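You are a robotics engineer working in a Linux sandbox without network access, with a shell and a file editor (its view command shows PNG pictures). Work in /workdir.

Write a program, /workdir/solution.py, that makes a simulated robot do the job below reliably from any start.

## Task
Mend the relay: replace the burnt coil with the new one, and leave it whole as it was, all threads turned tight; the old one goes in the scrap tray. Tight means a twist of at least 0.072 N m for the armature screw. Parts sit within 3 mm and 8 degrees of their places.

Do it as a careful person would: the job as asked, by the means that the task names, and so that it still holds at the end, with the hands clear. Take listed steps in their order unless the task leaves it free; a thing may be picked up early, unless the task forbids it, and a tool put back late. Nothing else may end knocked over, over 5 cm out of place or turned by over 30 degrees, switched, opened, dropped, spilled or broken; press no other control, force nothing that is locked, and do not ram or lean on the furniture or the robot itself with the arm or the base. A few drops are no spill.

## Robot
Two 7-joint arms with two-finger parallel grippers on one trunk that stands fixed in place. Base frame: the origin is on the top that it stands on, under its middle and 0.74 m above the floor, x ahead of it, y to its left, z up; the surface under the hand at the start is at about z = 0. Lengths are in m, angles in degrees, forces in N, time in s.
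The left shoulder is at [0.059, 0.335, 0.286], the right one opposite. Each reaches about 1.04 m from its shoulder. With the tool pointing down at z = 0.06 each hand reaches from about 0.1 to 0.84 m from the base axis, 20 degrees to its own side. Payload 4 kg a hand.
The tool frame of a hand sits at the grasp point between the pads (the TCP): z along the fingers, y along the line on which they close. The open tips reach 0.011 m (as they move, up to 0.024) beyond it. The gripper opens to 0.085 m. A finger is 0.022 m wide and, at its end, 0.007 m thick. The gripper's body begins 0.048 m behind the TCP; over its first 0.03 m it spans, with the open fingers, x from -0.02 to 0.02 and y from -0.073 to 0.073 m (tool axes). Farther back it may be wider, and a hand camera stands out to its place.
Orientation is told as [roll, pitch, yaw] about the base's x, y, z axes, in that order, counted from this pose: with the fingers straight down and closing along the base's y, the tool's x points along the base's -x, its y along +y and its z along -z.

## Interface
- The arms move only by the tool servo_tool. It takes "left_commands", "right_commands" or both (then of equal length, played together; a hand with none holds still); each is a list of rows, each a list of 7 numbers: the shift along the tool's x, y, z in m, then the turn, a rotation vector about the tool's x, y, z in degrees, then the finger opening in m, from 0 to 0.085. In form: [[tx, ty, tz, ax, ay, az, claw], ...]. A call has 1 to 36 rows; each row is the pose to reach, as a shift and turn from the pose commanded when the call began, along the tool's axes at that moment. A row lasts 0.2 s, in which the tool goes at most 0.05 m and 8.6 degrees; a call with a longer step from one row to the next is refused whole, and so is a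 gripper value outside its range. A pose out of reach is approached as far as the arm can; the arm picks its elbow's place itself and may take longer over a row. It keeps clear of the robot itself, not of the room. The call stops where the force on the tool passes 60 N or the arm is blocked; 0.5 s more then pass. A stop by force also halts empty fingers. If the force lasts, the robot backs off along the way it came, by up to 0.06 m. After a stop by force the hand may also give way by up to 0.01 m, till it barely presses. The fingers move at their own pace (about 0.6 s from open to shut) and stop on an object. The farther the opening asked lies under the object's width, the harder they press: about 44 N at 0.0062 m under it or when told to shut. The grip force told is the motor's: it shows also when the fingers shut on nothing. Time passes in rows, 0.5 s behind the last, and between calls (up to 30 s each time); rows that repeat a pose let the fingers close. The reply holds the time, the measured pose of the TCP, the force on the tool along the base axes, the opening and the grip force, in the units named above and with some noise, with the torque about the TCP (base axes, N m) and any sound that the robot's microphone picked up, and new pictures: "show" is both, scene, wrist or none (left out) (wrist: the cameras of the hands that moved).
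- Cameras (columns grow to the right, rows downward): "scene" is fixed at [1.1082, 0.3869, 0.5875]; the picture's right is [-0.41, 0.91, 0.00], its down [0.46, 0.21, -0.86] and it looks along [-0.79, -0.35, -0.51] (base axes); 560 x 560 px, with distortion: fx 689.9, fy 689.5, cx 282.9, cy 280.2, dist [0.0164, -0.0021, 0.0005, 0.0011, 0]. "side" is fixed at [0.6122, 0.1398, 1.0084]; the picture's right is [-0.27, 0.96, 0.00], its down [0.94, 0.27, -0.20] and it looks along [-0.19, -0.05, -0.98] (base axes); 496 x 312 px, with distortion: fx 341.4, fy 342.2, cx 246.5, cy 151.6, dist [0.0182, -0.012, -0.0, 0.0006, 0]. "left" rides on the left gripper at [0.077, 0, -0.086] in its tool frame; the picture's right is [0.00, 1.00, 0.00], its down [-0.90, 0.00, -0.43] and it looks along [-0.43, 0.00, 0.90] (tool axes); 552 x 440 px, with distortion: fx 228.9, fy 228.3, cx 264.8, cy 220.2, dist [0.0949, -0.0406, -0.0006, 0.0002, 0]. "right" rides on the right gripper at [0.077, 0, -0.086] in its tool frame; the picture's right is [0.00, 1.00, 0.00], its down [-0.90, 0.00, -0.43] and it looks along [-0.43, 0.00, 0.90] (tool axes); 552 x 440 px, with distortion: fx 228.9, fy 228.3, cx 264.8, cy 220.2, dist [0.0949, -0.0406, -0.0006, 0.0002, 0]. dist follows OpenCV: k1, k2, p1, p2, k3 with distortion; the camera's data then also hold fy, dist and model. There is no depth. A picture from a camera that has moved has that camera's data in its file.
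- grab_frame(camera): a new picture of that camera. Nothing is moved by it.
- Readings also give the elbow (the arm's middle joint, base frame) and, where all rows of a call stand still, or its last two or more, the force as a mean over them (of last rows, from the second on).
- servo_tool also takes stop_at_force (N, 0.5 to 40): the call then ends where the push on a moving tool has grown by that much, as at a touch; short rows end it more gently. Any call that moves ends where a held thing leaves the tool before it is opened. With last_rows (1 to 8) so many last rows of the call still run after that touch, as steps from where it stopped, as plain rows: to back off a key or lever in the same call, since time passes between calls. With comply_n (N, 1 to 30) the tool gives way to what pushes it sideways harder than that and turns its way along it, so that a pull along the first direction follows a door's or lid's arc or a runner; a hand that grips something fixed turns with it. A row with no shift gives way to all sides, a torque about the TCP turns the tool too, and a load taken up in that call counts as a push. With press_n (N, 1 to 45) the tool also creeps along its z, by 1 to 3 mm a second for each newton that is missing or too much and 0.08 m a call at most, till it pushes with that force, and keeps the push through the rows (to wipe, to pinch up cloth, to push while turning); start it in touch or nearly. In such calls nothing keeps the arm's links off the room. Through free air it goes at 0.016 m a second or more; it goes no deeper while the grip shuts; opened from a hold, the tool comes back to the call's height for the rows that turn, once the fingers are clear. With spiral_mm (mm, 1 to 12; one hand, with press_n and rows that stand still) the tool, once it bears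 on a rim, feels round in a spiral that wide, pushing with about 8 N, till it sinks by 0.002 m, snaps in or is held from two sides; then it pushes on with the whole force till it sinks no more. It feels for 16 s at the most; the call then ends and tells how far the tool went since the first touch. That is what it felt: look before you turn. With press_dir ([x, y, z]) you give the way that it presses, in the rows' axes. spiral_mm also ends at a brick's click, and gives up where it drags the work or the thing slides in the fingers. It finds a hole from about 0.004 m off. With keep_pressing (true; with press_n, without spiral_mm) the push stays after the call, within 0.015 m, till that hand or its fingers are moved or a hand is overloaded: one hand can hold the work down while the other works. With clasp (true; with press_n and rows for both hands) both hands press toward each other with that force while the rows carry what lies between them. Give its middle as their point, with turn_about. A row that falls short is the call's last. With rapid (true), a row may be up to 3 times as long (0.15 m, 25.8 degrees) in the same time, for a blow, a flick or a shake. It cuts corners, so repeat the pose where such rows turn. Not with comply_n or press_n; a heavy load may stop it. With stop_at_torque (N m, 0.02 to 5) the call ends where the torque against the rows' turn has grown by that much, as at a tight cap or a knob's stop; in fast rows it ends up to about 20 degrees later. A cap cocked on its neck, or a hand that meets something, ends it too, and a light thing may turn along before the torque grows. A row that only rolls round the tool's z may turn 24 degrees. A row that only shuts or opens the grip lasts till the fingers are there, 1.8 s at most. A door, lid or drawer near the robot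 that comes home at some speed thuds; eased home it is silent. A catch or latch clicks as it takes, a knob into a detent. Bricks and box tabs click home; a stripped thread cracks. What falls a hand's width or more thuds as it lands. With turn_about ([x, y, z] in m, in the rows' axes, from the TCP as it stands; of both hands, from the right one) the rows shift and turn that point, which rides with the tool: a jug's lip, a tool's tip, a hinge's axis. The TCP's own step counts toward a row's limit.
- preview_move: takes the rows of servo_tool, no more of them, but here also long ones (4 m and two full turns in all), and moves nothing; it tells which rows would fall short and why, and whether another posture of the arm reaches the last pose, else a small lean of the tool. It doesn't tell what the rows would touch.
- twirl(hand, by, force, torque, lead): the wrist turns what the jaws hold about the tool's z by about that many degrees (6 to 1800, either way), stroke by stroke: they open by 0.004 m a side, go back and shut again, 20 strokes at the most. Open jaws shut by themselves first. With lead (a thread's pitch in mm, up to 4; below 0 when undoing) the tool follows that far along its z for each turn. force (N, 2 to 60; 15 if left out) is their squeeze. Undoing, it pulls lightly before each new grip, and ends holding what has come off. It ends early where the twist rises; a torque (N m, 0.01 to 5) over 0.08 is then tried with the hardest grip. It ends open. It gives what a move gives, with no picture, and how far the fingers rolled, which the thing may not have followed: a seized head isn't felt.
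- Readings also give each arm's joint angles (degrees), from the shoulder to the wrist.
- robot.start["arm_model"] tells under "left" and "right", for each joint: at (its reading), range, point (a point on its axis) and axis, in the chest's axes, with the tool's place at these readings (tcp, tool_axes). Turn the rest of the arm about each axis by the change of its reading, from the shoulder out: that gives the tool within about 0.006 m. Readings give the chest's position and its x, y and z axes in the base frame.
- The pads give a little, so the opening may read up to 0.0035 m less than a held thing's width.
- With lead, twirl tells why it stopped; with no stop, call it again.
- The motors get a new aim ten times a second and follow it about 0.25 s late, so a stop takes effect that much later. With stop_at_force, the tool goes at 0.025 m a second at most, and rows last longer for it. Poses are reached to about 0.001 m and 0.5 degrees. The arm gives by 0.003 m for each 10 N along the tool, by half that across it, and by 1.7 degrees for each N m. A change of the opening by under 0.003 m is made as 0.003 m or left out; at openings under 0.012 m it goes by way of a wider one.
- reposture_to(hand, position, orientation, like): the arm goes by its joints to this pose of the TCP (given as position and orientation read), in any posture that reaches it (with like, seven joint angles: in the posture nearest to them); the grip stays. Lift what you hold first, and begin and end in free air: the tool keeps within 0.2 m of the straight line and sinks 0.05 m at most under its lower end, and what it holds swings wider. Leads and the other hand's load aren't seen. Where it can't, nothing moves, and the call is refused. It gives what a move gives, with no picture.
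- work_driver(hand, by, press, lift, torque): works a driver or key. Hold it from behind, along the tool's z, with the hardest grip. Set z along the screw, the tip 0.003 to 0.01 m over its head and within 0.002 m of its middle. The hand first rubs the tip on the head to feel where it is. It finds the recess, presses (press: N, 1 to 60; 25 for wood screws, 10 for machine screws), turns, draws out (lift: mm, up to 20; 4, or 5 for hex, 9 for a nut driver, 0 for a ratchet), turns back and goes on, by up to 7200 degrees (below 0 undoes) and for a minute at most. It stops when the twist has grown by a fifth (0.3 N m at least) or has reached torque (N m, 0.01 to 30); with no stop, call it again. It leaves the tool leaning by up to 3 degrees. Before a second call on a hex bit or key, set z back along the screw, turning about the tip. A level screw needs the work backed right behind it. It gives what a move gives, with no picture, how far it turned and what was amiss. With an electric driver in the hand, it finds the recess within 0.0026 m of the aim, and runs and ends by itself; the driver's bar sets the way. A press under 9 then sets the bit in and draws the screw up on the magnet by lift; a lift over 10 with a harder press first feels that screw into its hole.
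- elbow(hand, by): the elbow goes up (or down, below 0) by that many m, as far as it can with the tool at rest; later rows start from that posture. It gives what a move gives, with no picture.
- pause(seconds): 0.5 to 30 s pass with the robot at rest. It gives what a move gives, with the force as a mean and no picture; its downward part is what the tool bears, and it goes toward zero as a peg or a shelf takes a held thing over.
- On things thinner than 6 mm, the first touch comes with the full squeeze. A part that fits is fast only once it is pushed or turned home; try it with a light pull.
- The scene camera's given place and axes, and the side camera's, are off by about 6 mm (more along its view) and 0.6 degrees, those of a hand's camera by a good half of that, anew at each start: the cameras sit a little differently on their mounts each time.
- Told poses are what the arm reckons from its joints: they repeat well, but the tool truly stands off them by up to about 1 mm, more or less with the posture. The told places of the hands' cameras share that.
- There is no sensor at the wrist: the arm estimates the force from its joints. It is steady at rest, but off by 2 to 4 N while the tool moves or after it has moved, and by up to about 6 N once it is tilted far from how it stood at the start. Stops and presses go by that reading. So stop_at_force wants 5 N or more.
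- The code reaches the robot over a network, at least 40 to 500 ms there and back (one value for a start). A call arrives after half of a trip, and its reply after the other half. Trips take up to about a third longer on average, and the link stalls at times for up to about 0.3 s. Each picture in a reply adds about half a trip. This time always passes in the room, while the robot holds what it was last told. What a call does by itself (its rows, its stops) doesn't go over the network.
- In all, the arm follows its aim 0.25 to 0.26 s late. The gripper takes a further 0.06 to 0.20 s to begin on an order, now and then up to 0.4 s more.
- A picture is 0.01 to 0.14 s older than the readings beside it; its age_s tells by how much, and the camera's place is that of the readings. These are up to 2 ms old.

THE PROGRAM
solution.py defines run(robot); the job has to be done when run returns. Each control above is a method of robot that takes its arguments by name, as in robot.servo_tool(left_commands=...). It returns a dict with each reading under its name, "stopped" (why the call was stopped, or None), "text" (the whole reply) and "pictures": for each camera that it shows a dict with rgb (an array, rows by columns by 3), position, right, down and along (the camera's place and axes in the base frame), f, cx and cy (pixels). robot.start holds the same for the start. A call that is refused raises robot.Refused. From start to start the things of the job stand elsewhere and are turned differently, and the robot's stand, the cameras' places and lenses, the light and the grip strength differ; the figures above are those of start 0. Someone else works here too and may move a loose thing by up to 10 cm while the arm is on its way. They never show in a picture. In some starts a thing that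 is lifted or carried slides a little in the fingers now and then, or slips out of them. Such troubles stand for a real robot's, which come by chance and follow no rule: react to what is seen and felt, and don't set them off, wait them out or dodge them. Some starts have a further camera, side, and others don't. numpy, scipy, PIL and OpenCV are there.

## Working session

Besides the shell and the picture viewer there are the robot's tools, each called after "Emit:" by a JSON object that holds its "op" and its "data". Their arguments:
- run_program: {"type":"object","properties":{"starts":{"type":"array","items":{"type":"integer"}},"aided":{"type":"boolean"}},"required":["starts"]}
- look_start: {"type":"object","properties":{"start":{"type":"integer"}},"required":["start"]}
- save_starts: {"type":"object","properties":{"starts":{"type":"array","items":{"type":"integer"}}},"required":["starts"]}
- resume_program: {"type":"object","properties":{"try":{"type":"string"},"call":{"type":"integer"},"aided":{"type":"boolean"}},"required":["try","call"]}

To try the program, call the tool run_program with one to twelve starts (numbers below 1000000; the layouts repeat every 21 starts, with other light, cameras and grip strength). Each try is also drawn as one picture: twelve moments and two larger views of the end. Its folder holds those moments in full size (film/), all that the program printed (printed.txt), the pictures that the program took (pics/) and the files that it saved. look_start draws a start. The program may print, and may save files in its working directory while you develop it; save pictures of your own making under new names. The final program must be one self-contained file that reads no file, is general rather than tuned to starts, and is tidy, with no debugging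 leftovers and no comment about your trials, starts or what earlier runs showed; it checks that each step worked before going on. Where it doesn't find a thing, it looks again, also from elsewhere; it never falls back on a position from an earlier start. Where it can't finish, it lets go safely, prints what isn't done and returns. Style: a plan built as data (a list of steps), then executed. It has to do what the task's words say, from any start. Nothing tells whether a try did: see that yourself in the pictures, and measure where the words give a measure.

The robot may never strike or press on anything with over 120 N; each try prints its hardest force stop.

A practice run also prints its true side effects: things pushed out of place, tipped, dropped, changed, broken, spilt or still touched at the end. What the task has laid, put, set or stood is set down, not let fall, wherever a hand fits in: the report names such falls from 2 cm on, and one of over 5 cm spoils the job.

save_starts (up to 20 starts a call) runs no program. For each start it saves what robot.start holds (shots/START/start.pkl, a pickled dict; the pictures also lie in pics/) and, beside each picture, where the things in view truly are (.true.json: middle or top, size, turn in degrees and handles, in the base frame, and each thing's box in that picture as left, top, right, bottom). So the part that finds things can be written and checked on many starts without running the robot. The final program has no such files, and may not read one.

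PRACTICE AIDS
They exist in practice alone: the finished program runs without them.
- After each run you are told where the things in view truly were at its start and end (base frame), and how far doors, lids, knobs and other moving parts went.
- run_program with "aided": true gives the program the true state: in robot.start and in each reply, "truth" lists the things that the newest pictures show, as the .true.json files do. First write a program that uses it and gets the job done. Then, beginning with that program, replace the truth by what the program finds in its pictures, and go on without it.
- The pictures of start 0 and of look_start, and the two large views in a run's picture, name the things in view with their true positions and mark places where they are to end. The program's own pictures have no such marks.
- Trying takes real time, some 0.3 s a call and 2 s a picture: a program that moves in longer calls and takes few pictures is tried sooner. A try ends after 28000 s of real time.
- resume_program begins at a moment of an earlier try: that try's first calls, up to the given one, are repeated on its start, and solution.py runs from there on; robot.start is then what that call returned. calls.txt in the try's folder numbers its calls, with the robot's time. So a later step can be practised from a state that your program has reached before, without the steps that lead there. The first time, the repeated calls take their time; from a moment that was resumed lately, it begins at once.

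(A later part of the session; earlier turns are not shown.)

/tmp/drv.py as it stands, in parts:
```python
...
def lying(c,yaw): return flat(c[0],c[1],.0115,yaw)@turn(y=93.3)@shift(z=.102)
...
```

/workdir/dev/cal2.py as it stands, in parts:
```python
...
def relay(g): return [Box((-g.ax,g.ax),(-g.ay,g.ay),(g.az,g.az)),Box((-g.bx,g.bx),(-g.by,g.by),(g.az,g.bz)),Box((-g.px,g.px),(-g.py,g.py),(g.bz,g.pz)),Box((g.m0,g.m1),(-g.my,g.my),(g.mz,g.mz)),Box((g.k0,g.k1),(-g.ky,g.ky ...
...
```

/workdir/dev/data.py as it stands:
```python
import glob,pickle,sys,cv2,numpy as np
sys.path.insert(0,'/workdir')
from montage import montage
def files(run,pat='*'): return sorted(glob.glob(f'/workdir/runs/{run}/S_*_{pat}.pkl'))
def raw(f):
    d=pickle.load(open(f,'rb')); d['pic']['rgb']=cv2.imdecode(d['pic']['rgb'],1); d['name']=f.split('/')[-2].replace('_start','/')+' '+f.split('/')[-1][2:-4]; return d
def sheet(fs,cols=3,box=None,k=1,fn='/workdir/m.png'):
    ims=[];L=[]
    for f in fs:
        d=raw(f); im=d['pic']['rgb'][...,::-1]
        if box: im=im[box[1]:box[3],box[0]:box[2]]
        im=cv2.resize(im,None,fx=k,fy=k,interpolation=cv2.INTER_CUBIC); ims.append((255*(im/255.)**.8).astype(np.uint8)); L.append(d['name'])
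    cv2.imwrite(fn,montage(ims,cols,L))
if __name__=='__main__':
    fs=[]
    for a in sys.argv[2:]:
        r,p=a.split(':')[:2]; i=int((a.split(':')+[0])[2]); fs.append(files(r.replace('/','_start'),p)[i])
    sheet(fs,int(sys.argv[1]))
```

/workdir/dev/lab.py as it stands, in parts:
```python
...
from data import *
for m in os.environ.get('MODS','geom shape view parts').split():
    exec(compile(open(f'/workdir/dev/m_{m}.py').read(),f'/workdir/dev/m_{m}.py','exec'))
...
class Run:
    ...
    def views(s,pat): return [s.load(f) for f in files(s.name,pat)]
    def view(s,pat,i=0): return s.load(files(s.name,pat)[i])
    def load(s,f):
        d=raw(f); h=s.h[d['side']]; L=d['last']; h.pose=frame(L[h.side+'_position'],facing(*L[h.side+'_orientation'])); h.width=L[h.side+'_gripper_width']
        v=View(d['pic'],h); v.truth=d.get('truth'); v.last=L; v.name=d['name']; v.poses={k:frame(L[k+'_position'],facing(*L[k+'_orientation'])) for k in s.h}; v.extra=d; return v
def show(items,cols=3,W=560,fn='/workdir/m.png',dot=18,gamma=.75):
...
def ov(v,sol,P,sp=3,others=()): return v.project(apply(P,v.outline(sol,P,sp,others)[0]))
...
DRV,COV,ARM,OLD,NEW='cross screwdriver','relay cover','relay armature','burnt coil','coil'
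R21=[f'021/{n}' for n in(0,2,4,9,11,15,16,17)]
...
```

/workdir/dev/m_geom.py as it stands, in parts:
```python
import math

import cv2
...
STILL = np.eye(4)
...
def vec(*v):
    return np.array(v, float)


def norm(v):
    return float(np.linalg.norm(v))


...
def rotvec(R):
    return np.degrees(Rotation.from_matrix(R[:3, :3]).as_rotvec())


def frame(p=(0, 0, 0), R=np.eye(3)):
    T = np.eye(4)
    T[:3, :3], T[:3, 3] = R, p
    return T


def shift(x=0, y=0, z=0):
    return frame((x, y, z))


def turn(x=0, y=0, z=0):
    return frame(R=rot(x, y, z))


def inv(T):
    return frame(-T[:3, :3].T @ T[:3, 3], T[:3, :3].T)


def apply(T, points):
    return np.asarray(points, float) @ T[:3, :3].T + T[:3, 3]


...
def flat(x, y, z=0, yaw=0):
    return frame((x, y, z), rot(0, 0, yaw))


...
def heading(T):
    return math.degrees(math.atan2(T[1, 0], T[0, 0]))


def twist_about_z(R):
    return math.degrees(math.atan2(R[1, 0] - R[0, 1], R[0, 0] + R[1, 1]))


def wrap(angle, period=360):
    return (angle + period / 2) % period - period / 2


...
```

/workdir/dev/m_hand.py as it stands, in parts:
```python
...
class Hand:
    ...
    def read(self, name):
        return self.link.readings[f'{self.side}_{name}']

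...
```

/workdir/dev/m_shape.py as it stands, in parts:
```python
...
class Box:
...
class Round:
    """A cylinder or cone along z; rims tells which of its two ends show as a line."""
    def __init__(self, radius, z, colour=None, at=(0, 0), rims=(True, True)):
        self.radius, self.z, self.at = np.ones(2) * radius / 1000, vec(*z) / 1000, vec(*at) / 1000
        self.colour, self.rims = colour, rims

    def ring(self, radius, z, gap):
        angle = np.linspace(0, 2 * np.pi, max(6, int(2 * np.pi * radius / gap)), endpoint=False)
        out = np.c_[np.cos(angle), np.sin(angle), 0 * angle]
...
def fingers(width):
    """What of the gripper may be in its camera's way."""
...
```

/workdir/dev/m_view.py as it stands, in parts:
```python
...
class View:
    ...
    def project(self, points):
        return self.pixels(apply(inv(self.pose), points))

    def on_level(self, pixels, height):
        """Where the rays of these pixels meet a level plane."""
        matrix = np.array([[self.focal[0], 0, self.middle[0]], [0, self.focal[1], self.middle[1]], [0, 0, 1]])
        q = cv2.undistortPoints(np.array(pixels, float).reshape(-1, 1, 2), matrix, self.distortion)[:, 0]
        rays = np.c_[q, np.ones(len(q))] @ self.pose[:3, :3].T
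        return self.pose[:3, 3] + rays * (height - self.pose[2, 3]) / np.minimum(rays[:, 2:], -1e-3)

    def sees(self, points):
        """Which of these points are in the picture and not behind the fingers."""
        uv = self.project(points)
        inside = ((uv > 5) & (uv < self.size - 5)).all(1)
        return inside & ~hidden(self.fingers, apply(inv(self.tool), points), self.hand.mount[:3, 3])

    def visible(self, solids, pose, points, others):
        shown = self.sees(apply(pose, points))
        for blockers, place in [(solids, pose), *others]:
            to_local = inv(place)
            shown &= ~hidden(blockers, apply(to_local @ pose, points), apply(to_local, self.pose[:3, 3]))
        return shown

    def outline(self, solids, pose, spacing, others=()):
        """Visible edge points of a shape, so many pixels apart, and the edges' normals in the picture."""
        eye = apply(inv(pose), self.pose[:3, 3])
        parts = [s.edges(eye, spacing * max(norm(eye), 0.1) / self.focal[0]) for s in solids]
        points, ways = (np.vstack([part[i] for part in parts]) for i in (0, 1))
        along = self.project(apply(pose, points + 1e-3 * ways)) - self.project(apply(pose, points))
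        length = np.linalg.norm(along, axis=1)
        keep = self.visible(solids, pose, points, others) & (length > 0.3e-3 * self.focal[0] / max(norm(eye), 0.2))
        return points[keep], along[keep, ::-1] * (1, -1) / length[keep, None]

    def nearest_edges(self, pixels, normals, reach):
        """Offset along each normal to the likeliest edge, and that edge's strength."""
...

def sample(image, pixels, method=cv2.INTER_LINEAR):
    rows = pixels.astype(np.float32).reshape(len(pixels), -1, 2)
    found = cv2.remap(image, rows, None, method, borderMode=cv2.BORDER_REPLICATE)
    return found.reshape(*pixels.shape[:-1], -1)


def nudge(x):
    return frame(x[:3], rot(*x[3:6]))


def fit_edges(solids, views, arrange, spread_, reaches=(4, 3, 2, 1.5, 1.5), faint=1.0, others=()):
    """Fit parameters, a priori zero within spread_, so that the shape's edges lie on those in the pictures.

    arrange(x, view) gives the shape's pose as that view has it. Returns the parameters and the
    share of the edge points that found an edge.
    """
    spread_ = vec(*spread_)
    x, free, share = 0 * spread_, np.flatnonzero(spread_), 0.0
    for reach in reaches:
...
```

```bash
cd /workdir; python - <<'E'
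s=open('dev/m_shape.py').read()
s=s.replace("""        self.colour, self.rims = colour, rims
""","""        self.colour, self.rims = colour, rims
        self.low = vec(*(self.at - self.radius.max()), self.z[0])
        self.high = vec(*(self.at + self.radius.max()), self.z[1])
""")
s+='''

def hand_points(width):
    """Points all over the gripper, its camera and the wrist."""
    solids = fingers(width)[1:] + [Box((-35, 35), (-42, 42), (-130, -75)), Box((58, 96), (-22, 22), (-108, -70)),
                                   Round(48, (-300, -130))]
    return np.vstack([s.skin(0.1 * norm(s.high - s.low) + 0.005) for s in solids])


def grid(span, step, axes=np.eye(3)[:2]):
    ticks = np.arange(-round(span / step), round(span / step) + 1) * step
    return np.stack(np.meshgrid(*[ticks] * len(axes)), -1).reshape(-1, len(axes)) @ axes


class Part:
    """A thing's shape, and its pose in the base frame as last seen.

    mark is the middle of the patch of colour that gives it away, period the turn after which
    it looks the same, faint the strength of its edges, and lying its poses on a level top.
    """

    def __init__(self, name, solids, mark=None, period=360, faint=1.0, lying=(STILL,), unseen=()):
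        self.name, self.solids, self.bulk = name, solids, [*solids, *unseen]
        self.unseen, self.period, self.faint, self.lying = list(unseen), period, faint, lying
        self.colour, self.mark, self.patch = (mark[0], vec(*mark[1]) / 1000, mark[2] / 1000) if mark else (None,) * 3
        self.low, self.high = np.min([s.low for s in solids], 0), np.max([s.high for s in solids], 0)
        self.middle = (self.low + self.high) / 2
        self.points = np.vstack([s.skin(0.012) for s in solids])
        self.paint = {}
        for s in solids:
            if s.colour not in (None, 'clear'):
                skin = s.skin(0.12 * norm(s.high - s.low))
                self.paint[s.colour] = np.vstack([self.paint.get(s.colour, skin[:0]), skin])
        self.pose = None

    @property
    def centre(self):
        return apply(self.pose, self.middle)

    def distance(self, points):
        local = apply(inv(self.pose), points)
        return min(np.linalg.norm(local - np.clip(local, s.low, s.high), axis=1).min() for s in self.bulk)
'''
open('dev/m_shape.py','w').write(s)

s=open('dev/m_view.py').read()
s=s.replace('''    def on_level(self''','''    def rays(self, pixels):
        matrix = np.array([[self.focal[0], 0, self.middle[0]], [0, self.focal[1], self.middle[1]], [0, 0, 1]])
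        q = cv2.undistortPoints(np.array(pixels, float).reshape(-1, 1, 2), matrix, self.distortion)[:, 0]
        return np.c_[q, np.ones(len(q))]

    def on_level(self''')
a=s.index("        matrix = np.array",s.index('def on_level')); b=s.index("        return self.pose[:3, 3] + rays")
s=s[:a]+"        rays = self.rays(pixels) @ self.pose[:3, :3].T\n"+s[b:]
s=s.replace('''

def sample(''','''
    @functools.cached_property
    def open(self):
        """1 where the picture shows the room, 0 on the fingers and along the border."""
        columns, rows = (np.arange(2, n, 4) for n in self.size)
        pixels = np.stack(np.meshgrid(columns, rows), -1).reshape(-1, 2)
        free = self.sees(apply(self.pose, self.rays(pixels))).reshape(len(rows), -1)
        return cv2.resize(free.astype(np.float32), self.rgb.shape[1::-1])

    @functools.cached_property
    def tints(self):
        """For each colour, how well each pixel has it, from 0 to 1."""
        r, g, b = cv2.split(cv2.GaussianBlur(self.rgb, None, 0.7) + 2)
        warm, golden, light = (r - g) / (r + g), (g - b) / (g + b), r + g + b
        light /= np.median(light[self.open > 0.5])
        grey = ramp(warm, -0.1, -0.05) * ramp(warm, 0.16, 0.1) * ramp(golden, 0.3, 0.2)
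        maps = {'red': ramp(warm, 0.13, 0.21) * ramp(golden, 0.3, 0.2),
                'yellow': ramp(golden, 0.17, 0.3) * ramp(warm, -0.05, 0.02) * ramp(warm, 0.26, 0.19),
                'brown': ramp(warm, 0.06, 0.11) * ramp(warm, 0.32, 0.26) * ramp(light, 1.3, 0.9),
                'dark': np.maximum(grey * ramp(light, 1.3, 0.9), ramp(light, 0.5, 0.35)),
                'pale': grey * ramp(light, 1.0, 1.3)}
        return {colour: tint * self.open for colour, tint in maps.items()}

    @functools.cached_property
    def slopes(self):
        """For each of eight directions, how strong an edge runs across it near each pixel."""
        soft = cv2.GaussianBlur(self.soft, None, 0.8)
        dx, dy = (cv2.Sobel(soft, -1, i, 1 - i, scale=0.2) for i in (1, 0))
        maps = [np.linalg.norm(dx * math.cos(a) + dy * math.sin(a), axis=2) for a in np.arange(8) * np.pi / 8]
        maps = [np.maximum(maps[i] - 1.5 * maps[i - 4], 0) * self.open for i in range(8)]
        return np.array([cv2.GaussianBlur(cv2.dilate(m, np.ones((3, 3))), None, 0.7) for m in maps])

    def blobs(self, colour):
        """Middle and area of each patch of a colour."""
        _, _, stats, middles = cv2.connectedComponentsWithStats((self.tints[colour] > 0.5).astype(np.uint8))
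        return [(m, area) for m, area in zip(middles[1:], stats[1:, cv2.CC_STAT_AREA]) if area > 12]

    def cells(self, points, shifts):
        uv = np.clip(self.project(points + shifts[:, None]), 0, self.size - 1).round().astype(int)
        return uv[..., 1], uv[..., 0]

    def likeness(self, part, pose, shifts, others=()):
        """How much the picture looks like the part at this pose, from 0 to 1, for each of the shifts."""
        others = [(part.unseen, pose), *others]
        points, normals = self.outline(part.solids, pose, 5, others)
        direction = np.round(np.arctan2(normals[:, 1], normals[:, 0]) * 8 / np.pi).astype(int) % 8
        strength = self.slopes[(direction, *self.cells(apply(pose, points), shifts))]
        scores = [np.tanh(strength / part.faint).sum(1) / (len(points) + 8)]
        for colour, skin in part.paint.items():
            skin = skin[self.visible(part.solids, pose, skin, others)]
            if len(skin) > 3:
                scores.append(self.tints[colour][self.cells(apply(pose, skin), shifts)].mean(1))
        return scores[0] * (0.2 + 0.8 * np.mean(scores[1:], 0) if scores[1:] else 1)


def ramp(x, zero, one):
    return np.clip((x - zero) / (one - zero), 0, 1)


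def sample(''')
open('dev/m_view.py','w').write(s)
s=open('dev/m_geom.py').read(); s=s.replace("import math\n","import functools\nimport math\n"); open('dev/m_geom.py','w').write(s)
E
cat > dev/m_parts.py <<'E'


# ---------------------------------------------------------------- the parts (mm)

NO_RIMS = (False, False)
PADS = [box for s in (-1, 1) for box in (Box((9.8, 9.8), sorted((s * 44.65, s * 50)), (-28.4, 8.5)),
                                         Box((-9.6, -9.6), (s * 42, s * 42), (-28.4, 8.5)),
                                         Box((-9.6, 9.8), (s * 42, s * 42), (8.5, 8.5)))]
BASE = [Box((-80, 80), (-55.1, 55.1), (6.8, 6.8), 'pale'), Box((-47, 47), (-31.2, 31.2), (6.8, 25.7), 'dark'),
        Box((-40.3, 40.3), (-24.5, 24.5), (25.7, 30.7))]
TOP = [Box((-33.9, 37), (-11.1, 11.1), (80, 80)), Box((-4.6, 20.4), (-11, 11), (80, 90), 'red')]
INSIDE = [Round(17, (32, 74), at=(6, 0)), Box((-35, -15), (-13, 13), (30, 77)), Box((30, 37), (-10, 10), (30, 76))]
BLADE = [Round((3, 1.2), (-6, 0), 'dark', rims=(False, True)), Round(3, (-15.4, -6), 'dark', rims=NO_RIMS),
         Round(2.8, (-101, -15.4), rims=(False, True))]
HANDLE = [Round((13.3, 11), (-106, -101.5), 'red', rims=(False, True)),
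          Round((12.7, 13.3), (-127, -106), 'red', rims=(True, False)),
          Round((16.5, 12.7), (-160, -127), 'dark', rims=NO_RIMS),
          Round(16.5, (-187.7, -160), 'dark', rims=(True, False)),
          Round((13, 16.5), (-202, -187.7), 'red', rims=(True, False))]
ARMATURE = [Box((-41, 29.1), (-11.1, 11.1), (2.9, 3)), Box((-12.7, 12.1), (-11.2, 11.2), (3, 12.7), 'red')]
COVER = [Box((-43.5, 43.5), (-27.5, 27.5), (0, 70.4), 'clear')]
TRAY = [box for s in (-1, 1) for box in (Box((-65.5, 65.5), sorted((s * 46, s * 50.8)), (0, 29.2), 'red'),
                                         Box(sorted((s * 60.7, s * 65.5)), (-50.8, 50.8), (0, 29.2), 'red'))]


def coil_shape(colour):
    return [Box((-17.8, 17.8), (-17.8, 17.8), (7.8, 12.5), 'dark'), Round(16.3, (12.5, 40), colour),
            Round(17.8, (40, 41.8), 'dark'), Round(4.3, (41.79, 41.81), rims=(False, True))]


def make_parts():
    lying_driver = shift(z=0.0115) @ turn(y=93.3) @ shift(z=0.102)
    return {'relay': Part('relay', BASE + TOP, ('red', (8, 0, 88), 28), unseen=INSIDE),
            'cover': Part('cover', COVER, period=180, faint=0.3),
            'armature': Part('armature', ARMATURE, ('red', (0, 0, 10), 28)),
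            'burnt coil': Part('burnt coil', coil_shape('brown'), ('brown', (0, 0, 26), 26), period=90),
            'new coil': Part('new coil', coil_shape('yellow'), ('yellow', (0, 0, 26), 26), period=90),
            'driver': Part('driver', BLADE + HANDLE, ('red', (0, 0, -114), 26), lying=(lying_driver,)),
            'tray': Part('tray', TRAY, ('red', (0, 0, 15), 115), period=180)}
E
cat > dev/m_find.py <<'E'


# ---------------------------------------------------------------- finding things

def about(part, pose, change):
    """The pose after a change that is given in the base's axes, about the part's middle."""
    middle = apply(pose, part.middle)
    return frame(middle) @ change @ frame(-middle) @ pose


def pixel_size(view, point):
    return norm(point - view.pose[:3, 3]) / view.focal[0]


def ranked(part, view, poses, span, others=(), axes=np.eye(3)[:2]):
    """Each pose, shifted by up to span to where it looks most like the part, with that likeness; best first."""
    found = []
    for pose in poses:
        shifts = grid(span, 2.5 * pixel_size(view, apply(pose, part.middle)), axes)
        scores = view.likeness(part, pose, shifts, others)
        found.append((scores.max(), frame(shifts[scores.argmax()]) @ pose))
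    return sorted(found, key=lambda item: -item[0])


def refine(part, views, pose, freedom, others=()):
    """The pose fitted to the edges, free by so much along and about the base's axes, and its likeness."""
    x, _ = fit_edges(part.solids, views, lambda x, view: about(part, pose, nudge(x)), freedom,
                     faint=part.faint, others=[(part.unseen, pose), *others])
    pose = about(part, pose, nudge(x))
    return float(np.mean([view.likeness(part, pose, np.zeros((1, 3)), others)[0] for view in views])), pose


def turn_step(part, view, point):
    return min(15.0, math.degrees(5 * pixel_size(view, point) / norm(part.high - part.low) * 2))


def guesses(part, view, rests, near, radius):
    """Poses that put the part's mark on a patch of its colour, turned every way."""
    for pixel, area in view.blobs(part.colour):
        for rest in rests:
            mark = apply(rest, part.mark)
            point = view.on_level([pixel], mark[2])[0]
            size = math.sqrt(area) * pixel_size(view, point) / part.patch
            if norm(point[:2] - near[:2]) < radius and 0.3 < size < 1.5:
                period = part.period if rest[2, 2] > 0.99 else 360
                for yaw in np.arange(0, period, turn_step(part, view, point)):
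                    yield flat(*point, yaw) @ frame(-mark) @ rest
E
sed -i "s/'geom shape view parts'/'geom shape view parts find'/" dev/lab.py
cat > /tmp/f1.py <<'E'
from lab import *
LEVEL=(.004,.004,0,0,0,5)
items=[]
for n in R21:
    for cal in(False,):
        r=Run(n,cal); P=make_parts(); T=r.view('done').truth if 0 else r.view('parked_cov').truth; T0=r.view('survey_far').truth
        for nm,tn,pat in(('relay',COV,'survey_near'),('tray','scrap tray','survey_near'),('driver',DRV,'survey_near'),('new coil',NEW,'survey_far'),('new coil',NEW,'survey_near'),('armature',ARM,'survey_near')):
            v=r.view(pat); p=P[nm]; t=time.time(); G=list(guesses(p,v,p.lying,vec(.45,.15),.62)); R=ranked(p,v,G,.015)
            if not R: print(n,nm,'none'); continue
            s,Q=refine(p,[v],R[0][1],LEVEL); c=apply(Q,p.middle); tr=T0.get(tn) or T[tn]
            other=next((round(a,2) for a,b in R if norm(apply(b,p.middle)-c)>.03),0)
            print(n,nm,len(G),f'{R[0][0]:.2f} {s:.2f} other {other}','err',((c-tr['centre'])*1e3)[:2].round(0),round(wrap(heading(Q@inv(p.lying[0]))-tr['yaw'],min(p.period,180))),f'{time.time()-t:.1f}s')
E
./py /tmp/f1.py
```

```text
021/0 relay 398 0.76 0.72 other 0.23999999463558197 err [2. 2.] 0 2.2s
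021/0 tray 52 0.76 0.77 other 0.12999999523162842 err [2. 3.] 0 0.3s
021/0 driver 260 0.61 0.62 other 0.3100000023841858 err [3. 1.] -1 1.7s
021/0 new coil 6 0.71 0.71 other 0 err [ 8. -1.] 14 0.1s
021/0 new coil 18 0.52 0.59 other 0.25 err [12. -3.] 14 0.2s
021/0 armature 102 0.61 0.50 other 0.47999998927116394 err [ 52. -10.] 1 0.3s
021/2 relay 381 0.67 0.57 other 0.20000000298023224 err [-2. -1.] 0 1.9s
021/2 tray 78 0.17 0.14 other 0.10000000149011612 err [ 386. -347.] 9 0.3s
021/2 driver 302 0.61 0.62 other 0.28999999165534973 err [-0. -1.] 0 1.9s
021/2 new coil 19 0.58 0.55 other 0.23000000417232513 err [-1. -2.] -3 0.2s
021/2 new coil 6 0.49 0.49 other 0 err [-5. -2.] -3 0.1s
021/2 armature 125 0.53 0.45 other 0.5199999809265137 err [ 61. -12.] 1 0.3s
021/4 relay 257 0.66 0.61 other 0.12999999523162842 err [-1.  0.] 0 1.5s
021/4 tray 28 0.77 0.77 other 0 err [3. 2.] 0 0.2s
021/4 driver 205 0.53 0.55 other 0.1899999976158142 err [ 2. -0.] 0 1.3s
021/4 new coil 18 0.55 0.54 other 0.23000000417232513 err [5. 3.] 25 0.1s
021/4 new coil none
021/4 armature 78 0.50 0.44 other 0.4399999976158142 err [ 86. -10.] 0 0.2s
021/9 relay 311 0.79 0.66 other 0.27000001072883606 err [ 0. -2.] -1 1.3s
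021/9 tray 83 0.32 0.35 other 0.14000000059604645 err [ 12. -17.] 90 0.3s
021/9 driver 117 0.21 0.21 other 0.14000000059604645 err [286. -74.] 13 0.7s
021/9 new coil 6 0.54 0.53 other 0 err [-2. -7.] 7 0.1s
021/9 new coil 12 0.26 0.23 other 0.17000000178813934 err [-349. -483.] 7 0.1s
021/9 armature 99 0.60 0.52 other 0.5 err [ 35. -13.] -1 0.2s
021/11 relay 391 0.73 0.58 other 0.25 err [-3. -4.] 0 1.6s
021/11 tray 29 0.69 0.76 other 0 err [ 0. -4.] -1 0.2s
021/11 driver 311 0.62 0.62 other 0.30000001192092896 err [ 1. -5.] -1 1.6s
021/11 new coil 6 0.66 0.73 other 0 err [ 4. -4.] -3 0.1s
021/11 new coil 18 0.23 0.18 other 0.18000000715255737 err [-339. -261.] -20 0.1s
021/11 armature 125 0.60 0.55 other 0.5099999904632568 err [-190. -241.] 14 0.3s
021/15 relay 390 0.64 0.49 other 0.23999999463558197 err [1. 3.] 0 1.8s
021/15 tray 29 0.73 0.75 other 0 err [ 1. -2.] 0 0.2s
021/15 driver 310 0.50 0.48 other 0.20999999344348907 err [-1.  2.] 0 1.8s
021/15 new coil 6 0.57 0.58 other 0 err [9. 1.] -6 0.1s
021/15 new coil 6 0.18 0.19 other 0 err [-273. -344.] 38 0.1s
021/15 armature 125 0.48 0.39 other 0.4399999976158142 err [-220.  139.] -30 0.3s
021/16 relay 235 0.70 0.61 other 0.1899999976158142 err [-2. -1.] 0 1.1s
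021/16 tray 59 0.71 0.74 other 0.019999999552965164 err [2. 2.] 0 0.2s
021/16 driver 112 0.26 0.20 other 0.12999999523162842 err [388. -96.] -9 0.7s
021/16 new coil 6 0.52 0.53 other 0 err [-4.  0.] -2 0.1s
021/16 new coil none
021/16 armature 75 0.51 0.45 other 0.4699999988079071 err [ 73. -11.] 1 0.2s
021/17 relay 156 0.73 0.57 other 0.17000000178813934 err [-6.  2.] 0 0.8s
021/17 tray none
021/17 driver 123 0.20 0.18 other 0.18000000715255737 err [411. -77.] 17 0.8s
021/17 new coil 18 0.47 0.47 other 0.20999999344348907 err [ 0. -0.] 2 0.2s
021/17 new coil none
021/17 armature 48 0.54 0.36 other 0.47999998927116394 err [ 32. -10.] -1 0.2s
```

```bash
cd /workdir; python - <<'E'
s=open('dev/m_view.py').read()
a=s.index('def fit_edges')
s=s[:a]+'''def fit_edges(sightings, freedom, reaches=(4, 3, 2, 1.5, 1.5), faint=1.0):
    """Parameters, a priori zero within freedom, that put shapes' edges on those in the pictures.

    A sighting is (view, solids, place, others): place(x) gives the shape's pose for the
    parameters x, and others are the (solids, pose) that may stand in front of it.
    """
    freedom = vec(*freedom)
    x, free = 0 * freedom, np.flatnonzero(freedom)
    for reach in reaches:
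        rows = [np.zeros((0, len(free) + 2))]
        for view, solids, place, others in sightings:
            points, normals = view.outline(solids, place(x), 4, others)
            if len(points):
                pixels = view.project(apply(place(x), points))
                moved = [view.project(apply(place(x + 1e-3 * freedom * (np.arange(len(x)) == i)), points))
                         for i in free]
                slopes = ((np.array(moved) - pixels) * normals).sum(2) * 1e3
                rows.append(np.column_stack([*view.nearest_edges(pixels, normals, reach), *slopes]))
        rows = np.vstack(rows)
        offset, strength, J = rows[:, 0], rows[:, 1], rows[:, 2:]
        step = np.zeros(len(free))
        for _ in range(6):
            weight = np.minimum(strength / faint, 1) / (1 + ((offset - J @ step) / (0.3 * reach)) ** 2) ** 2
            step = np.linalg.solve(J.T @ (weight[:, None] * J) + np.eye(len(free)),
                                   J.T @ (weight * offset) - x[free] / freedom[free])
        x[free] += step * freedom[free]
    return x
'''
s=s.replace("""        keep = self.visible(solids, pose, points, others) & (length > 0.3e-3 * self.focal[0] / max(norm(eye), 0.2))
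""","""        keep = length > 0.3e-3 * self.focal[0] / max(norm(eye), 0.2)
        if others is not None:
            keep &= self.visible(solids, pose, points, others)
""")
open('dev/m_view.py','w').write(s)
s=open('dev/m_find.py').read()
s=s.replace("    return norm(point - view.pose[:3, 3]) / view.focal[0]","    return max(apply(inv(view.pose), point)[2], 0.05) / view.focal[0]")
a=s.index("    x, _ = fit_edges(part"); b=s.index("    return float(np.mean")
s=s[:a]+'''    def place(x):
        return about(part, pose, nudge(x))

    blockers = [(part.unseen, pose), *others]
    pose = place(fit_edges([(view, part.solids, place, blockers) for view in views], freedom, faint=part.faint))
'''+s[b:]
s=s.replace("0.3 < size < 1.5","0.3 < size < 1.7")
s+='''

def calibrate(hand, relay, views):
    """Find how the hand's camera sits on its mount from views of the relay; gives the relay's pose too."""
    pose = relay.pose.copy()
    pose[:3, 3] = np.median([ranked(relay, view, [pose], 0.015)[0][1][:3, 3] for view in views], 0)

    def through(view, x):
        return view.pose @ inv(nudge(x[6:])) @ inv(view.pose)

    for reaches, pads in (((7, 6, 5, 4, 3), []), ((4, 3, 2, 2), []), ((3, 3, 2, 1.5, 1.5), views[::2])):
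        sightings = [(v, relay.solids, lambda x, v=v: through(v, x) @ pose @ nudge(x), [(relay.unseen, pose)])
                     for v in views]
        sightings += [(v, PADS, lambda x, v=v: through(v, x) @ v.tool, None) for v in pads]
        x = fit_edges(sightings, [0.005, 0.005, 0.0015, 0, 0, 2] + [0.004] * 3 + [0.5] * 3, reaches)
        pose, hand.mount = pose @ nudge(x), hand.mount @ nudge(x[6:])
    return min(view.likeness(relay, pose, np.zeros((1, 3)))[0] for view in views), pose
'''
open('dev/m_find.py','w').write(s)
s=open('dev/m_parts.py').read()
s=s.replace("Box((-41, 29.1), (-11.1, 11.1), (2.9, 3))","Box((-41, 29.1), (-11.1, 11.1), (3, 3), 'pale')")
open('dev/m_parts.py','w').write(s)
E
cat > /tmp/f2.py <<'E'
from lab import *
rng=np.random.default_rng(0)
for n in R21:
    r0=Run(n)
    for side,pat in(('left','cal?'),('right','rcal?')):
        r=Run(n,False); rel=make_parts()['relay']; V=r.views(pat)[:5]; t=time.time()
        rel.pose=shift(*rng.normal(0,.005,2))@r0.relay[side]@turn(z=rng.normal(0,1.5))
        s,Q=calibrate(r.h[side],rel,V); D=inv(r0.h[side].mount)@r.h[side].mount
        print(n,side,f'{s:.2f}',(Q-r0.relay[side])[:3,3]*1e3,round(heading(Q),2),D[:3,3]*1e3,rotvec(D),f'{time.time()-t:.1f}s')
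E
./py /tmp/f2.py
```

```text
021/0 left 0.63 [-0.03 -0.02  0.18] 0.09 [ 0.23  0.01 -0.06] [-0.02 -0.06  0.08] 0.8s
021/0 right 0.87 [-0.01 -0.    0.1 ] 0.05 [ 0.06  0.02 -0.04] [ 0.   -0.02  0.02] 0.7s
021/2 left 0.62 [0.   0.02 0.1 ] 0.21 [ 0.11  0.02 -0.06] [-0.   -0.03  0.05] 0.7s
021/2 right 0.90 [ 0.02 -0.01  0.14] 0.06 [-0.01 -0.    0.01] [-0.01  0.   -0.01] 0.7s
021/4 left 0.59 [-0.01 -0.   -0.05] 0.27 [ 0.12 -0.06  0.04] [-0.02 -0.03  0.05] 0.7s
021/4 right 0.84 [-0.02 -0.01  0.11] 0.22 [ 0.03 -0.02  0.02] [-0.01 -0.01  0.01] 0.7s
021/9 left 0.65 [-0.02  0.04  0.22] 0.15 [-0.06  0.02 -0.06] [-0.01  0.02 -0.03] 0.6s
021/9 right 0.90 [-0.   -0.    0.15] 0.04 [-0.03  0.01 -0.03] [-0.01  0.01 -0.01] 0.7s
021/11 left 0.59 [-0.01  0.02  0.19] 0.18 [ 0.06  0.05 -0.05] [-0.   -0.01  0.02] 0.7s
021/11 right 0.89 [ 0.01 -0.    0.06] 0.17 [ 0.05  0.01 -0.01] [-0.   -0.01  0.02] 0.7s
021/15 left 0.55 [-0.01 -0.    0.08] 0.02 [ 0.06 -0.07 -0.03] [-0.03 -0.02  0.03] 0.7s
021/15 right 0.89 [ 0.03 -0.02  0.11] 0.05 [-0.01  0.03 -0.02] [-0.    0.   -0.01] 0.7s
021/16 left 0.58 [-0.01  0.01  0.01] 0.14 [ 0.07 -0.02 -0.01] [-0.01 -0.02  0.04] 0.7s
021/16 right 0.88 [ 0.03 -0.    0.04] 0.0 [-0.13  0.   -0.  ] [-0.    0.04 -0.05] 0.8s
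021/17 left 0.56 [0.01 0.01 0.05] 0.09 [ 0.05 -0.01  0.01] [-0.   -0.01  0.03] 0.7s
021/17 right 0.86 [ 0.03  0.01 -0.07] 0.19 [ 0.31 -0.04  0.12] [ 0.   -0.08  0.15] 1.1s
```

```bash
cd /workdir; python - <<'E'
s=open('dev/m_find.py').read()
a=s.index("def about"); b=s.index("def pixel_size")
s=s[:a]+'''def about(part, pose, change, axes=np.eye(3)):
    """The pose after a change that is given in these axes, about the part's middle."""
    pivot = frame(apply(pose, part.middle), axes)
    return pivot @ change @ inv(pivot) @ pose


'''+s[b:]
s=s.replace("def refine(part, views, pose, freedom, others=()):","def refine(part, views, pose, freedom, others=(), axes=np.eye(3)):").replace("about(part, pose, nudge(x))","about(part, pose, nudge(x), axes)").replace("along and about the base's axes","along and about the axes")
s+='''

def in_fingers(part, view, held, others=()):
    """The part's pose in the tool's frame: it can slide and pivot between the pads."""
    axes = view.tool[:3, :3]
    step = turn_step(part, view, view.tool[:3, 3])
    poses = [view.tool @ turn(y=a) @ held for a in np.arange(-round(35 / step), round(35 / step) + 1) * step]
    starts = [view.tool @ held] + [pose for _, pose in ranked(part, view, poses, 0.014, others, axes.T[::2])[:3]]
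    fits = [refine(part, [view], pose, (0.003, 0.0005, 0.003, 0.5, 4, 0.5), others, axes) for pose in starts]
    score, pose = max(fits[1:], key=lambda fit: fit[0])
    if score < fits[0][0] + 0.06:
        score, pose = fits[0]
    return score, inv(view.tool) @ pose
'''
open('dev/m_find.py','w').write(s)
E
cat > /tmp/f3.py <<'E'
from lab import *
LEVEL=(.004,.004,0,0,0,5)
P=make_parts(); items=[]
def tpose(v,nm,tn,r):
    t=v.truth[tn]; c=vec(*t['centre']); off=r.relay[v.hand.side][:3,3]*[1,1,0]; off=off-np.round(off,2); c=c+off
    if nm=='cover': return flat(c[0],c[1],0 if c[2]<.05 else .025,t['yaw'])
    if nm=='armature': return flat(c[0],c[1],0 if c[2]<.05 else .077,t['yaw']+180)@shift(.006)
    if nm=='driver': return flat(c[0],c[1],0,t['yaw'])@P[nm].lying[0]
    return flat(c[0],c[1],c[2]-.021,t['yaw'])
for nm,tn,k in(('cover',COV,'cov'),('armature',ARM,'arm'),('burnt coil',OLD,'old'),('new coil',NEW,'new'),('driver',DRV,'drv')):
  p=P[nm]
  for n in('021/2','021/4','021/15','021/16','021/17'):
    r=Run(n); F=files(r.name); oth=[]
    for i,f in enumerate(F):
        if not f.endswith(f'grip_{k}.pkl'): continue
        pre,at,g=r.load(F[i-2]),r.load(F[i-1]),r.load(f); Q=tpose(at,nm,tn,r); out=[]
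        for v in(pre,at,g):
            G=[about(p,shift(.004,-.003)@Q,turn(z=a)) for a in(-8,-4,0,4,8)]
            s,Q1=refine(p,[v],ranked(p,v,G,.01)[0][1],LEVEL); out+=[f'{s:.2f}',((apply(Q1,p.middle)-apply(Q,p.middle))*1e3)[:2].round(1),round(wrap(twist_about_z(Q1[:3,:3]@Q[:3,:3].T)),1)]
        H=inv(g.tool)@Q1; out+=['|']
        for f2 in F[i+1:i+4]:
            v=r.load(f2)
            if v.width>g.width+.003 or v.hand.side!=g.hand.side: break
            s,H1=in_fingers(p,v,H); out+=[v.name.split()[1][4:],f'{s:.2f}',((apply(H1,p.middle)-apply(H,p.middle))*1e3)[::2].round(1),round(rotvec(H1[:3,:3]@H[:3,:3].T)[1],1)]
            if n=='021/4' and len(items)<12 and 'low' not in f2: items.append((v,[ov(v,p.solids,v.tool@H1,4)],None))
        print(n[4:],k,*out)
show(items,4,480,dot=16)
E
./py /tmp/f3.py
```

```text
Traceback (most recent call last):
  File "/tmp/f3.py", line 23, in <module>
    if v.width>g.width+.003 or v.hand.side!=g.hand.side: break
       ^^^^^^^
AttributeError: 'View' object has no attribute 'width'
```

View /workdir/m.png

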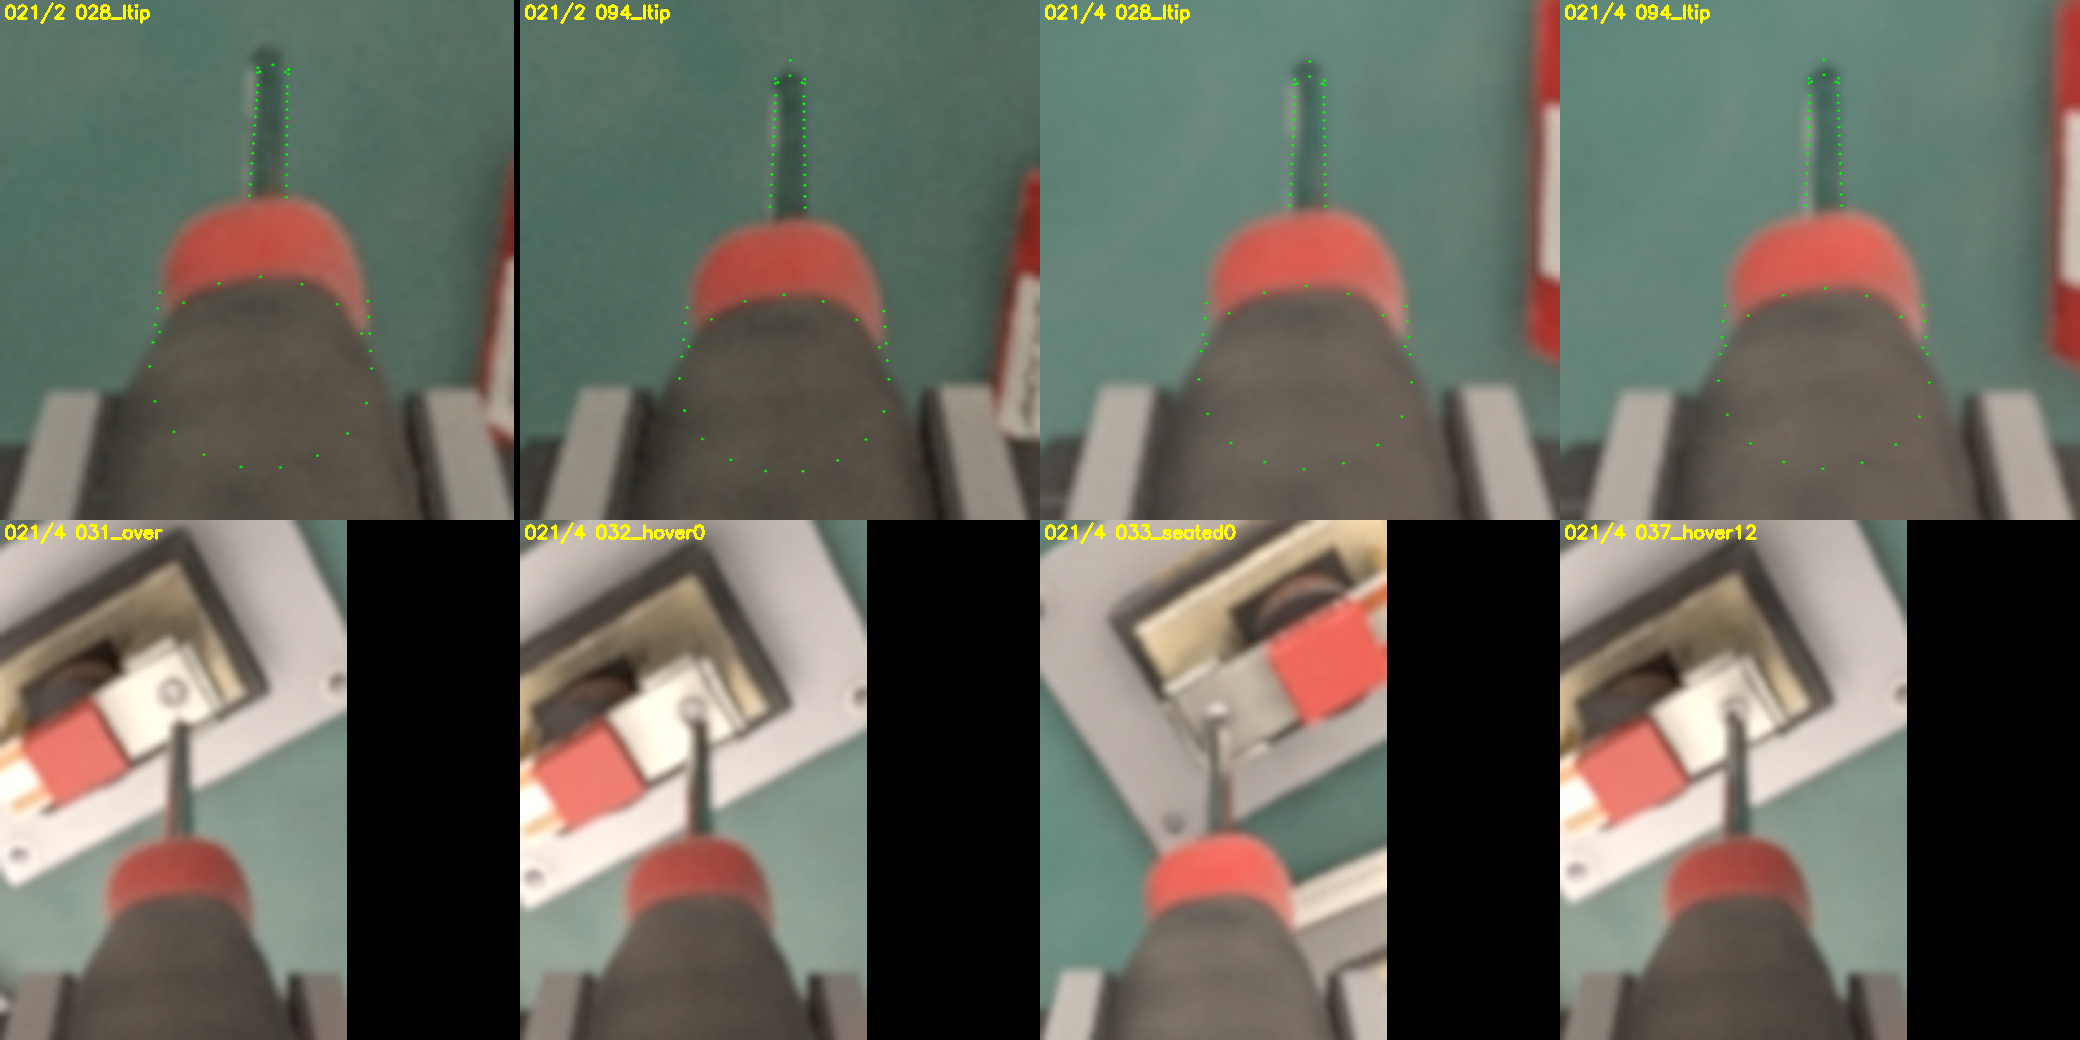

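```bash
cd /workdir; sed -i 's/v.truth=d.get(.truth.); v.last=L;/v.truth=d.get("truth"); v.width=h.width; v.last=L;/' dev/lab.py; ./py /tmp/f3.py
```

```text
2 cov 0.68 [-3.2  1.1] 3.6 0.59 [-0.3 -0.5] -0.1 0.57 [ 0.5 -4.7] 5.0 | held_cov 0.50 [3.2 2. ] 16.8 low_cov 0.48 [-16.9 -15.6] -26.0
2 cov 0.49 [-1.2  0.1] 0.1 0.40 [-0.7 -0.2] -0.0 0.32 [-0.7  0. ] -0.1 | held_cov 0.46 [-16.4 -11.8] -26.1 cov_over 0.43 [0.1 1. ] 0.6 cov_low 0.51 [-0.2  0.7] 0.2
4 cov 0.69 [-1.8  0.5] -1.0 0.65 [-1.1 -0.5] -0.3 0.58 [0.1 2.5] -6.5 | held_cov 0.48 [ 3.6 12.8] 9.4 low_cov 0.33 [-0.   0.9] 0.7
4 cov 0.49 [-1.   0.3] 0.1 0.42 [-1.   0.4] -0.2 0.31 [-2.8  3.2] -5.7 | held_cov 0.44 [-18.8  -6.9] -27.0 cov_over 0.50 [10.  -2.2] 16.5 cov_low 0.60 [9.5 6.3] -18.0
15 cov 0.63 [-2.9  0.6] -1.3 0.59 [7.6 0.3] -0.3 0.57 [ 3.  -4.7] 4.5 | held_cov 0.49 [6.4 4. ] 12.7 low_cov 0.28 [0.3 0. ] 0.1
15 cov 0.49 [ 0.3 -0.2] 0.5 0.40 [ 0.5 -0.2] -0.2 0.34 [-0.1  3.7] -7.7 | held_cov 0.34 [0. 0.] 0.5 cov_over 0.52 [8.6 1.7] 17.2 cov_low 0.59 [6.7 7.7] -18.5
16 cov 0.67 [-2.9  0.6] 3.6 0.62 [-0.  -0.8] 0.1 0.58 [0.8 4.6] -4.9 | held_cov 0.54 [1.6 2.8] 16.5 low_cov 0.56 [-17.8 -11.1] -25.4
16 cov 0.48 [-2.3  0. ] -0.3 0.36 [ 0.1 -0.2] -0.3 0.29 [ 0.3 -0.5] -0.3 | held_cov 0.49 [-16.9  -7.5] -24.3 cov_over 0.59 [-7.9 13. ] -0.2 cov_low 0.56 [10.2 10.7] -6.4
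17 cov 0.65 [-3.1  0.5] 5.0 0.64 [-1.  -0.6] -0.4 0.63 [ 3.5 -4.9] 4.9 | held_cov 0.51 [20.1  6.2] 28.0 low_cov 0.52 [-19.6 -12.7] -24.0
2 arm 0.78 [1.1 0. ] 0.5 0.84 [ 1.1 -0.2] 0.3 0.76 [-0.  -0.4] 0.7 | held_arm 0.71 [ 0.1 -0.4] -0.7 low_arm 0.77 [ 0.1 -1.7] 2.1
2 arm 0.84 [-0.1  0.2] 0.4 0.86 [0.  0.3] 0.3 0.81 [0.  0.2] 0.4 | held_arm 0.71 [-0.6  3.4] -3.8 arm_over 0.68 [ 0.2 -0.7] 1.1 low_arm 0.73 [ 0.3 -0.7] 0.8
4 arm 0.80 [ 0.6 -0.4] 1.2 0.83 [ 0.  -0.5] 1.1 0.70 [ 0.2 -1.2] -1.7 | held_arm 0.67 [-0.6  0.5] -0.5 low_arm 0.75 [-0.   0.3] -1.0
4 arm 0.83 [-0.2  0.4] 0.5 0.85 [-0.1  0.2] 0.4 0.84 [-0.  0.] 0.2 | held_arm 0.77 [-0.9  1.4] -0.1 arm_over 0.77 [-0.1  0.1] -0.1 low_arm 0.79 [-0.   0.1] 0.4
15 arm 0.71 [ 0.2 -0.4] 0.3 0.77 [ 1.1 -0.9] 0.3 0.66 [-0.3 -1.8] -2.4 | held_arm 0.58 [-0.5 -0.9] 2.0 low_arm 0.69 [-0.5 -0.7] 1.5
15 arm 0.83 [0.4 0.2] -0.3 0.85 [0.6 0.2] -0.2 0.72 [ 1.  -0.7] -1.4 | held_arm 0.68 [-2.  4.] -3.0 arm_over 0.64 [-0.3  0.2] 0.1 low_arm 0.62 [ 0.7 -1.3] 2.7
16 arm 0.74 [ 0.9 -0.5] 0.3 0.77 [-0.2 -0.6] 0.4 0.76 [-0.1 -0.4] 0.6 | held_arm 0.73 [ 0.2 -1.4] 1.4 low_arm 0.81 [ 0.2 -1.4] 1.2
16 arm 0.82 [ 0.  -0.4] 0.5 0.85 [-0.3  0.1] 0.5 0.80 [ 0.  -0.6] -0.1 | held_arm 0.78 [0.5 0.5] -1.1 arm_over 0.72 [ 0.6 -1.1] 1.0 low_arm 0.73 [ 1.3 -1.4] 0.4
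17 arm 0.72 [-0.3 -0.3] 0.2 0.84 [ 1.1 -0.3] 0.3 0.80 [-0.1 -0.4] 0.5 | held_arm 0.78 [0.9 5.7] -25.0
17 arm 0.77 [ 0.8 -0.1] 0.3 0.82 [0.2 0. ] 0.5 0.79 [0.1 0.2] 0.5 | held_arm 0.77 [1.3 4.7] -24.1
2 old 0.72 [-0.8 -0.1] 0.6 0.58 [-1.6 -0.1] 0.8 0.46 [-1.7 -0.1] 0.3 | held_old 0.70 [-0.8  1.4] 0.8 over_tray 0.68 [-0.7  1.3] 0.8 low_old 0.61 [-0.5  0.8] 0.5
4 old 0.67 [-1.8 -0.7] 2.8 0.58 [-1.7 -0.4] 0.2 0.48 [-1.7 -0.5] 0.8 | held_old 0.71 [-1.1  1.8] 0.9 over_tray 0.66 [-1.2  1.8] 0.8 low_old 0.61 [-1.   1.1] 0.0
15 old 0.62 [-0.4 -0.6] 2.2 0.53 [-1.5 -0.1] -0.6 0.44 [-1.5 -0.1] 0.3 | held_old 0.66 [-1.2  1.7] 0.9 over_tray 0.66 [-1.1  1.6] 1.0 low_old 0.64 [-1.3  1.9] 0.4
16 old 0.70 [-1.4 -0.1] 0.5 0.56 [-1.3 -0.5] 0.4 0.48 [-1.1 -1. ] 0.9 | held_old 0.71 [-1.2  2. ] 0.6 over_tray 0.69 [-1.2  2. ] 0.5 low_old 0.65 [-1.5  2.1] 0.1
2 new 0.66 [ 0.9 -0.6] -0.0 0.69 [ 0.9 -0.2] 0.2 0.60 [1.  0.1] -0.2 | held_new 0.69 [ 0.1 -0.1] 0.2 low_new 0.57 [ 0.2 -0.2] 0.2
2 new 0.66 [0.4 0.4] 0.1 0.64 [0.4 0.4] 0.7 0.45 [0.8 2.1] -4.0 | held_new 0.51 [-0.5  0.8] -2.4 new_over 0.54 [-0.2  0. ] -0.5
4 new 0.51 [4. 5.] -1.5 0.56 [2.4 4.6] -1.2 0.57 [ 8.5 -1.9] 8.7 | held_new 0.68 [-1.4 -3.5] -12.8 low_new 0.66 [-3.1 -2.2] -13.1
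4 new 0.70 [-1.1  0.6] 0.2 0.78 [-2.5  0.1] 0.5 0.54 [-2.5 -0.4] 0.5 | held_new 0.55 [-0.1  0.2] -0.1 new_over 0.57 [ 0.2 -0.4] -0.3
15 new 0.70 [-0.1 -0.3] -0.9 0.77 [-0.5 -0. ] -0.3 0.63 [-0.4 -0.2] 0.1 | held_new 0.67 [-0.7  1.3] -0.3 low_new 0.60 [-0.4  0.8] -0.7
15 new 0.59 [0.4 0.4] 0.7 0.57 [0.4 0.5] -0.3 0.43 [0.1 0.7] -1.5 | held_new 0.50 [-0.2  0.1] -0.2 new_over 0.49 [0.3 0.1] -0.2
16 new 0.57 [-0.5  0.8] 0.7 0.68 [0.1 0.1] 0.4 0.58 [ 0.1 -0.3] 0.1 | held_new 0.60 [-0.  -0.6] 0.4 low_new 0.59 [-1.  1.] -0.2
16 new 0.65 [ 0.  -0.3] -0.1 0.68 [ 0.1 -0.1] 0.1 0.48 [ 0.4 -0.1] -0.1 | held_new 0.54 [-0.4 -1. ] -2.4 new_over 0.52 [-0.2 -1.3] -2.6
2 drv 0.68 [-2.1 -0.1] -0.9 0.70 [-0.2 -0.2] -1.1 0.56 [-2.4  0. ] -0.9 | held_drv 0.55 [-0.  0.] -1.2 give 0.53 [ 0.5 -1.3] -2.4
2 drv 0.70 [ 0.1 -0.7] -0.5 0.69 [-0.2 -0.9] -0.6 0.62 [-0.3 -0.1] -0.5 | held_drv 0.53 [-2.3  3.8] -7.1 give 0.54 [ 1.8 -0.7] -2.5
4 drv 0.71 [-1.7  0.6] -0.2 0.73 [-1.9  0.8] -0.1 0.65 [-2.2  1.8] 0.3 | held_drv 0.61 [-0.1  0.4] -0.2 give 0.57 [0.  0.6] 0.9
4 drv 0.71 [-0.6  0.3] -0.5 0.70 [-2.1  2.1] 0.0 0.64 [-2.2  1.6] 0.3 | held_drv 0.63 [ 0.3 -1.3] -1.6 give 0.58 [-0.2 -0.4] -0.7
15 drv 0.65 [-2.7  1.9] -0.7 0.68 [-2.8  1.9] -0.9 0.59 [-2.2  1.5] -0.7 | held_drv 0.48 [-1.8  2.4] -4.7 give 0.56 [-0.2  0.3] 0.3
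15 drv 0.67 [-2.9  1.3] -0.2 0.71 [-3.7  1.9] -0.3 0.63 [-3.4  2.8] 0.1 | held_drv 0.60 [-0.3  0.1] 0.1 give 0.59 [-1.   1.2] -0.1
16 drv 0.71 [-1.9 -0.1] -0.4 0.75 [-0.5 -0.4] -0.5 0.63 [-2.6 -0.3] -0.0 | held_drv 0.66 [ 1.  -0.2] 2.9 give 0.61 [-3.5  5.4] 2.5
16 drv 0.72 [-1.7  0.2] -0.8 0.73 [-2.  -0.1] -0.7 0.63 [-1.9 -0.1] -0.5 | held_drv 0.58 [ 0.4 -1. ] -1.4 give 0.61 [-3.1  5.1] 1.1
17 drv 0.65 [-0.9 -0. ] -0.6 0.68 [-2.5  0.5] -0.8 0.62 [-0.7 -0.2] -0.4 | held_drv 0.61 [-0.9  0.4] 2.0 give 0.57 [-0.1  0.3] -0.0
```

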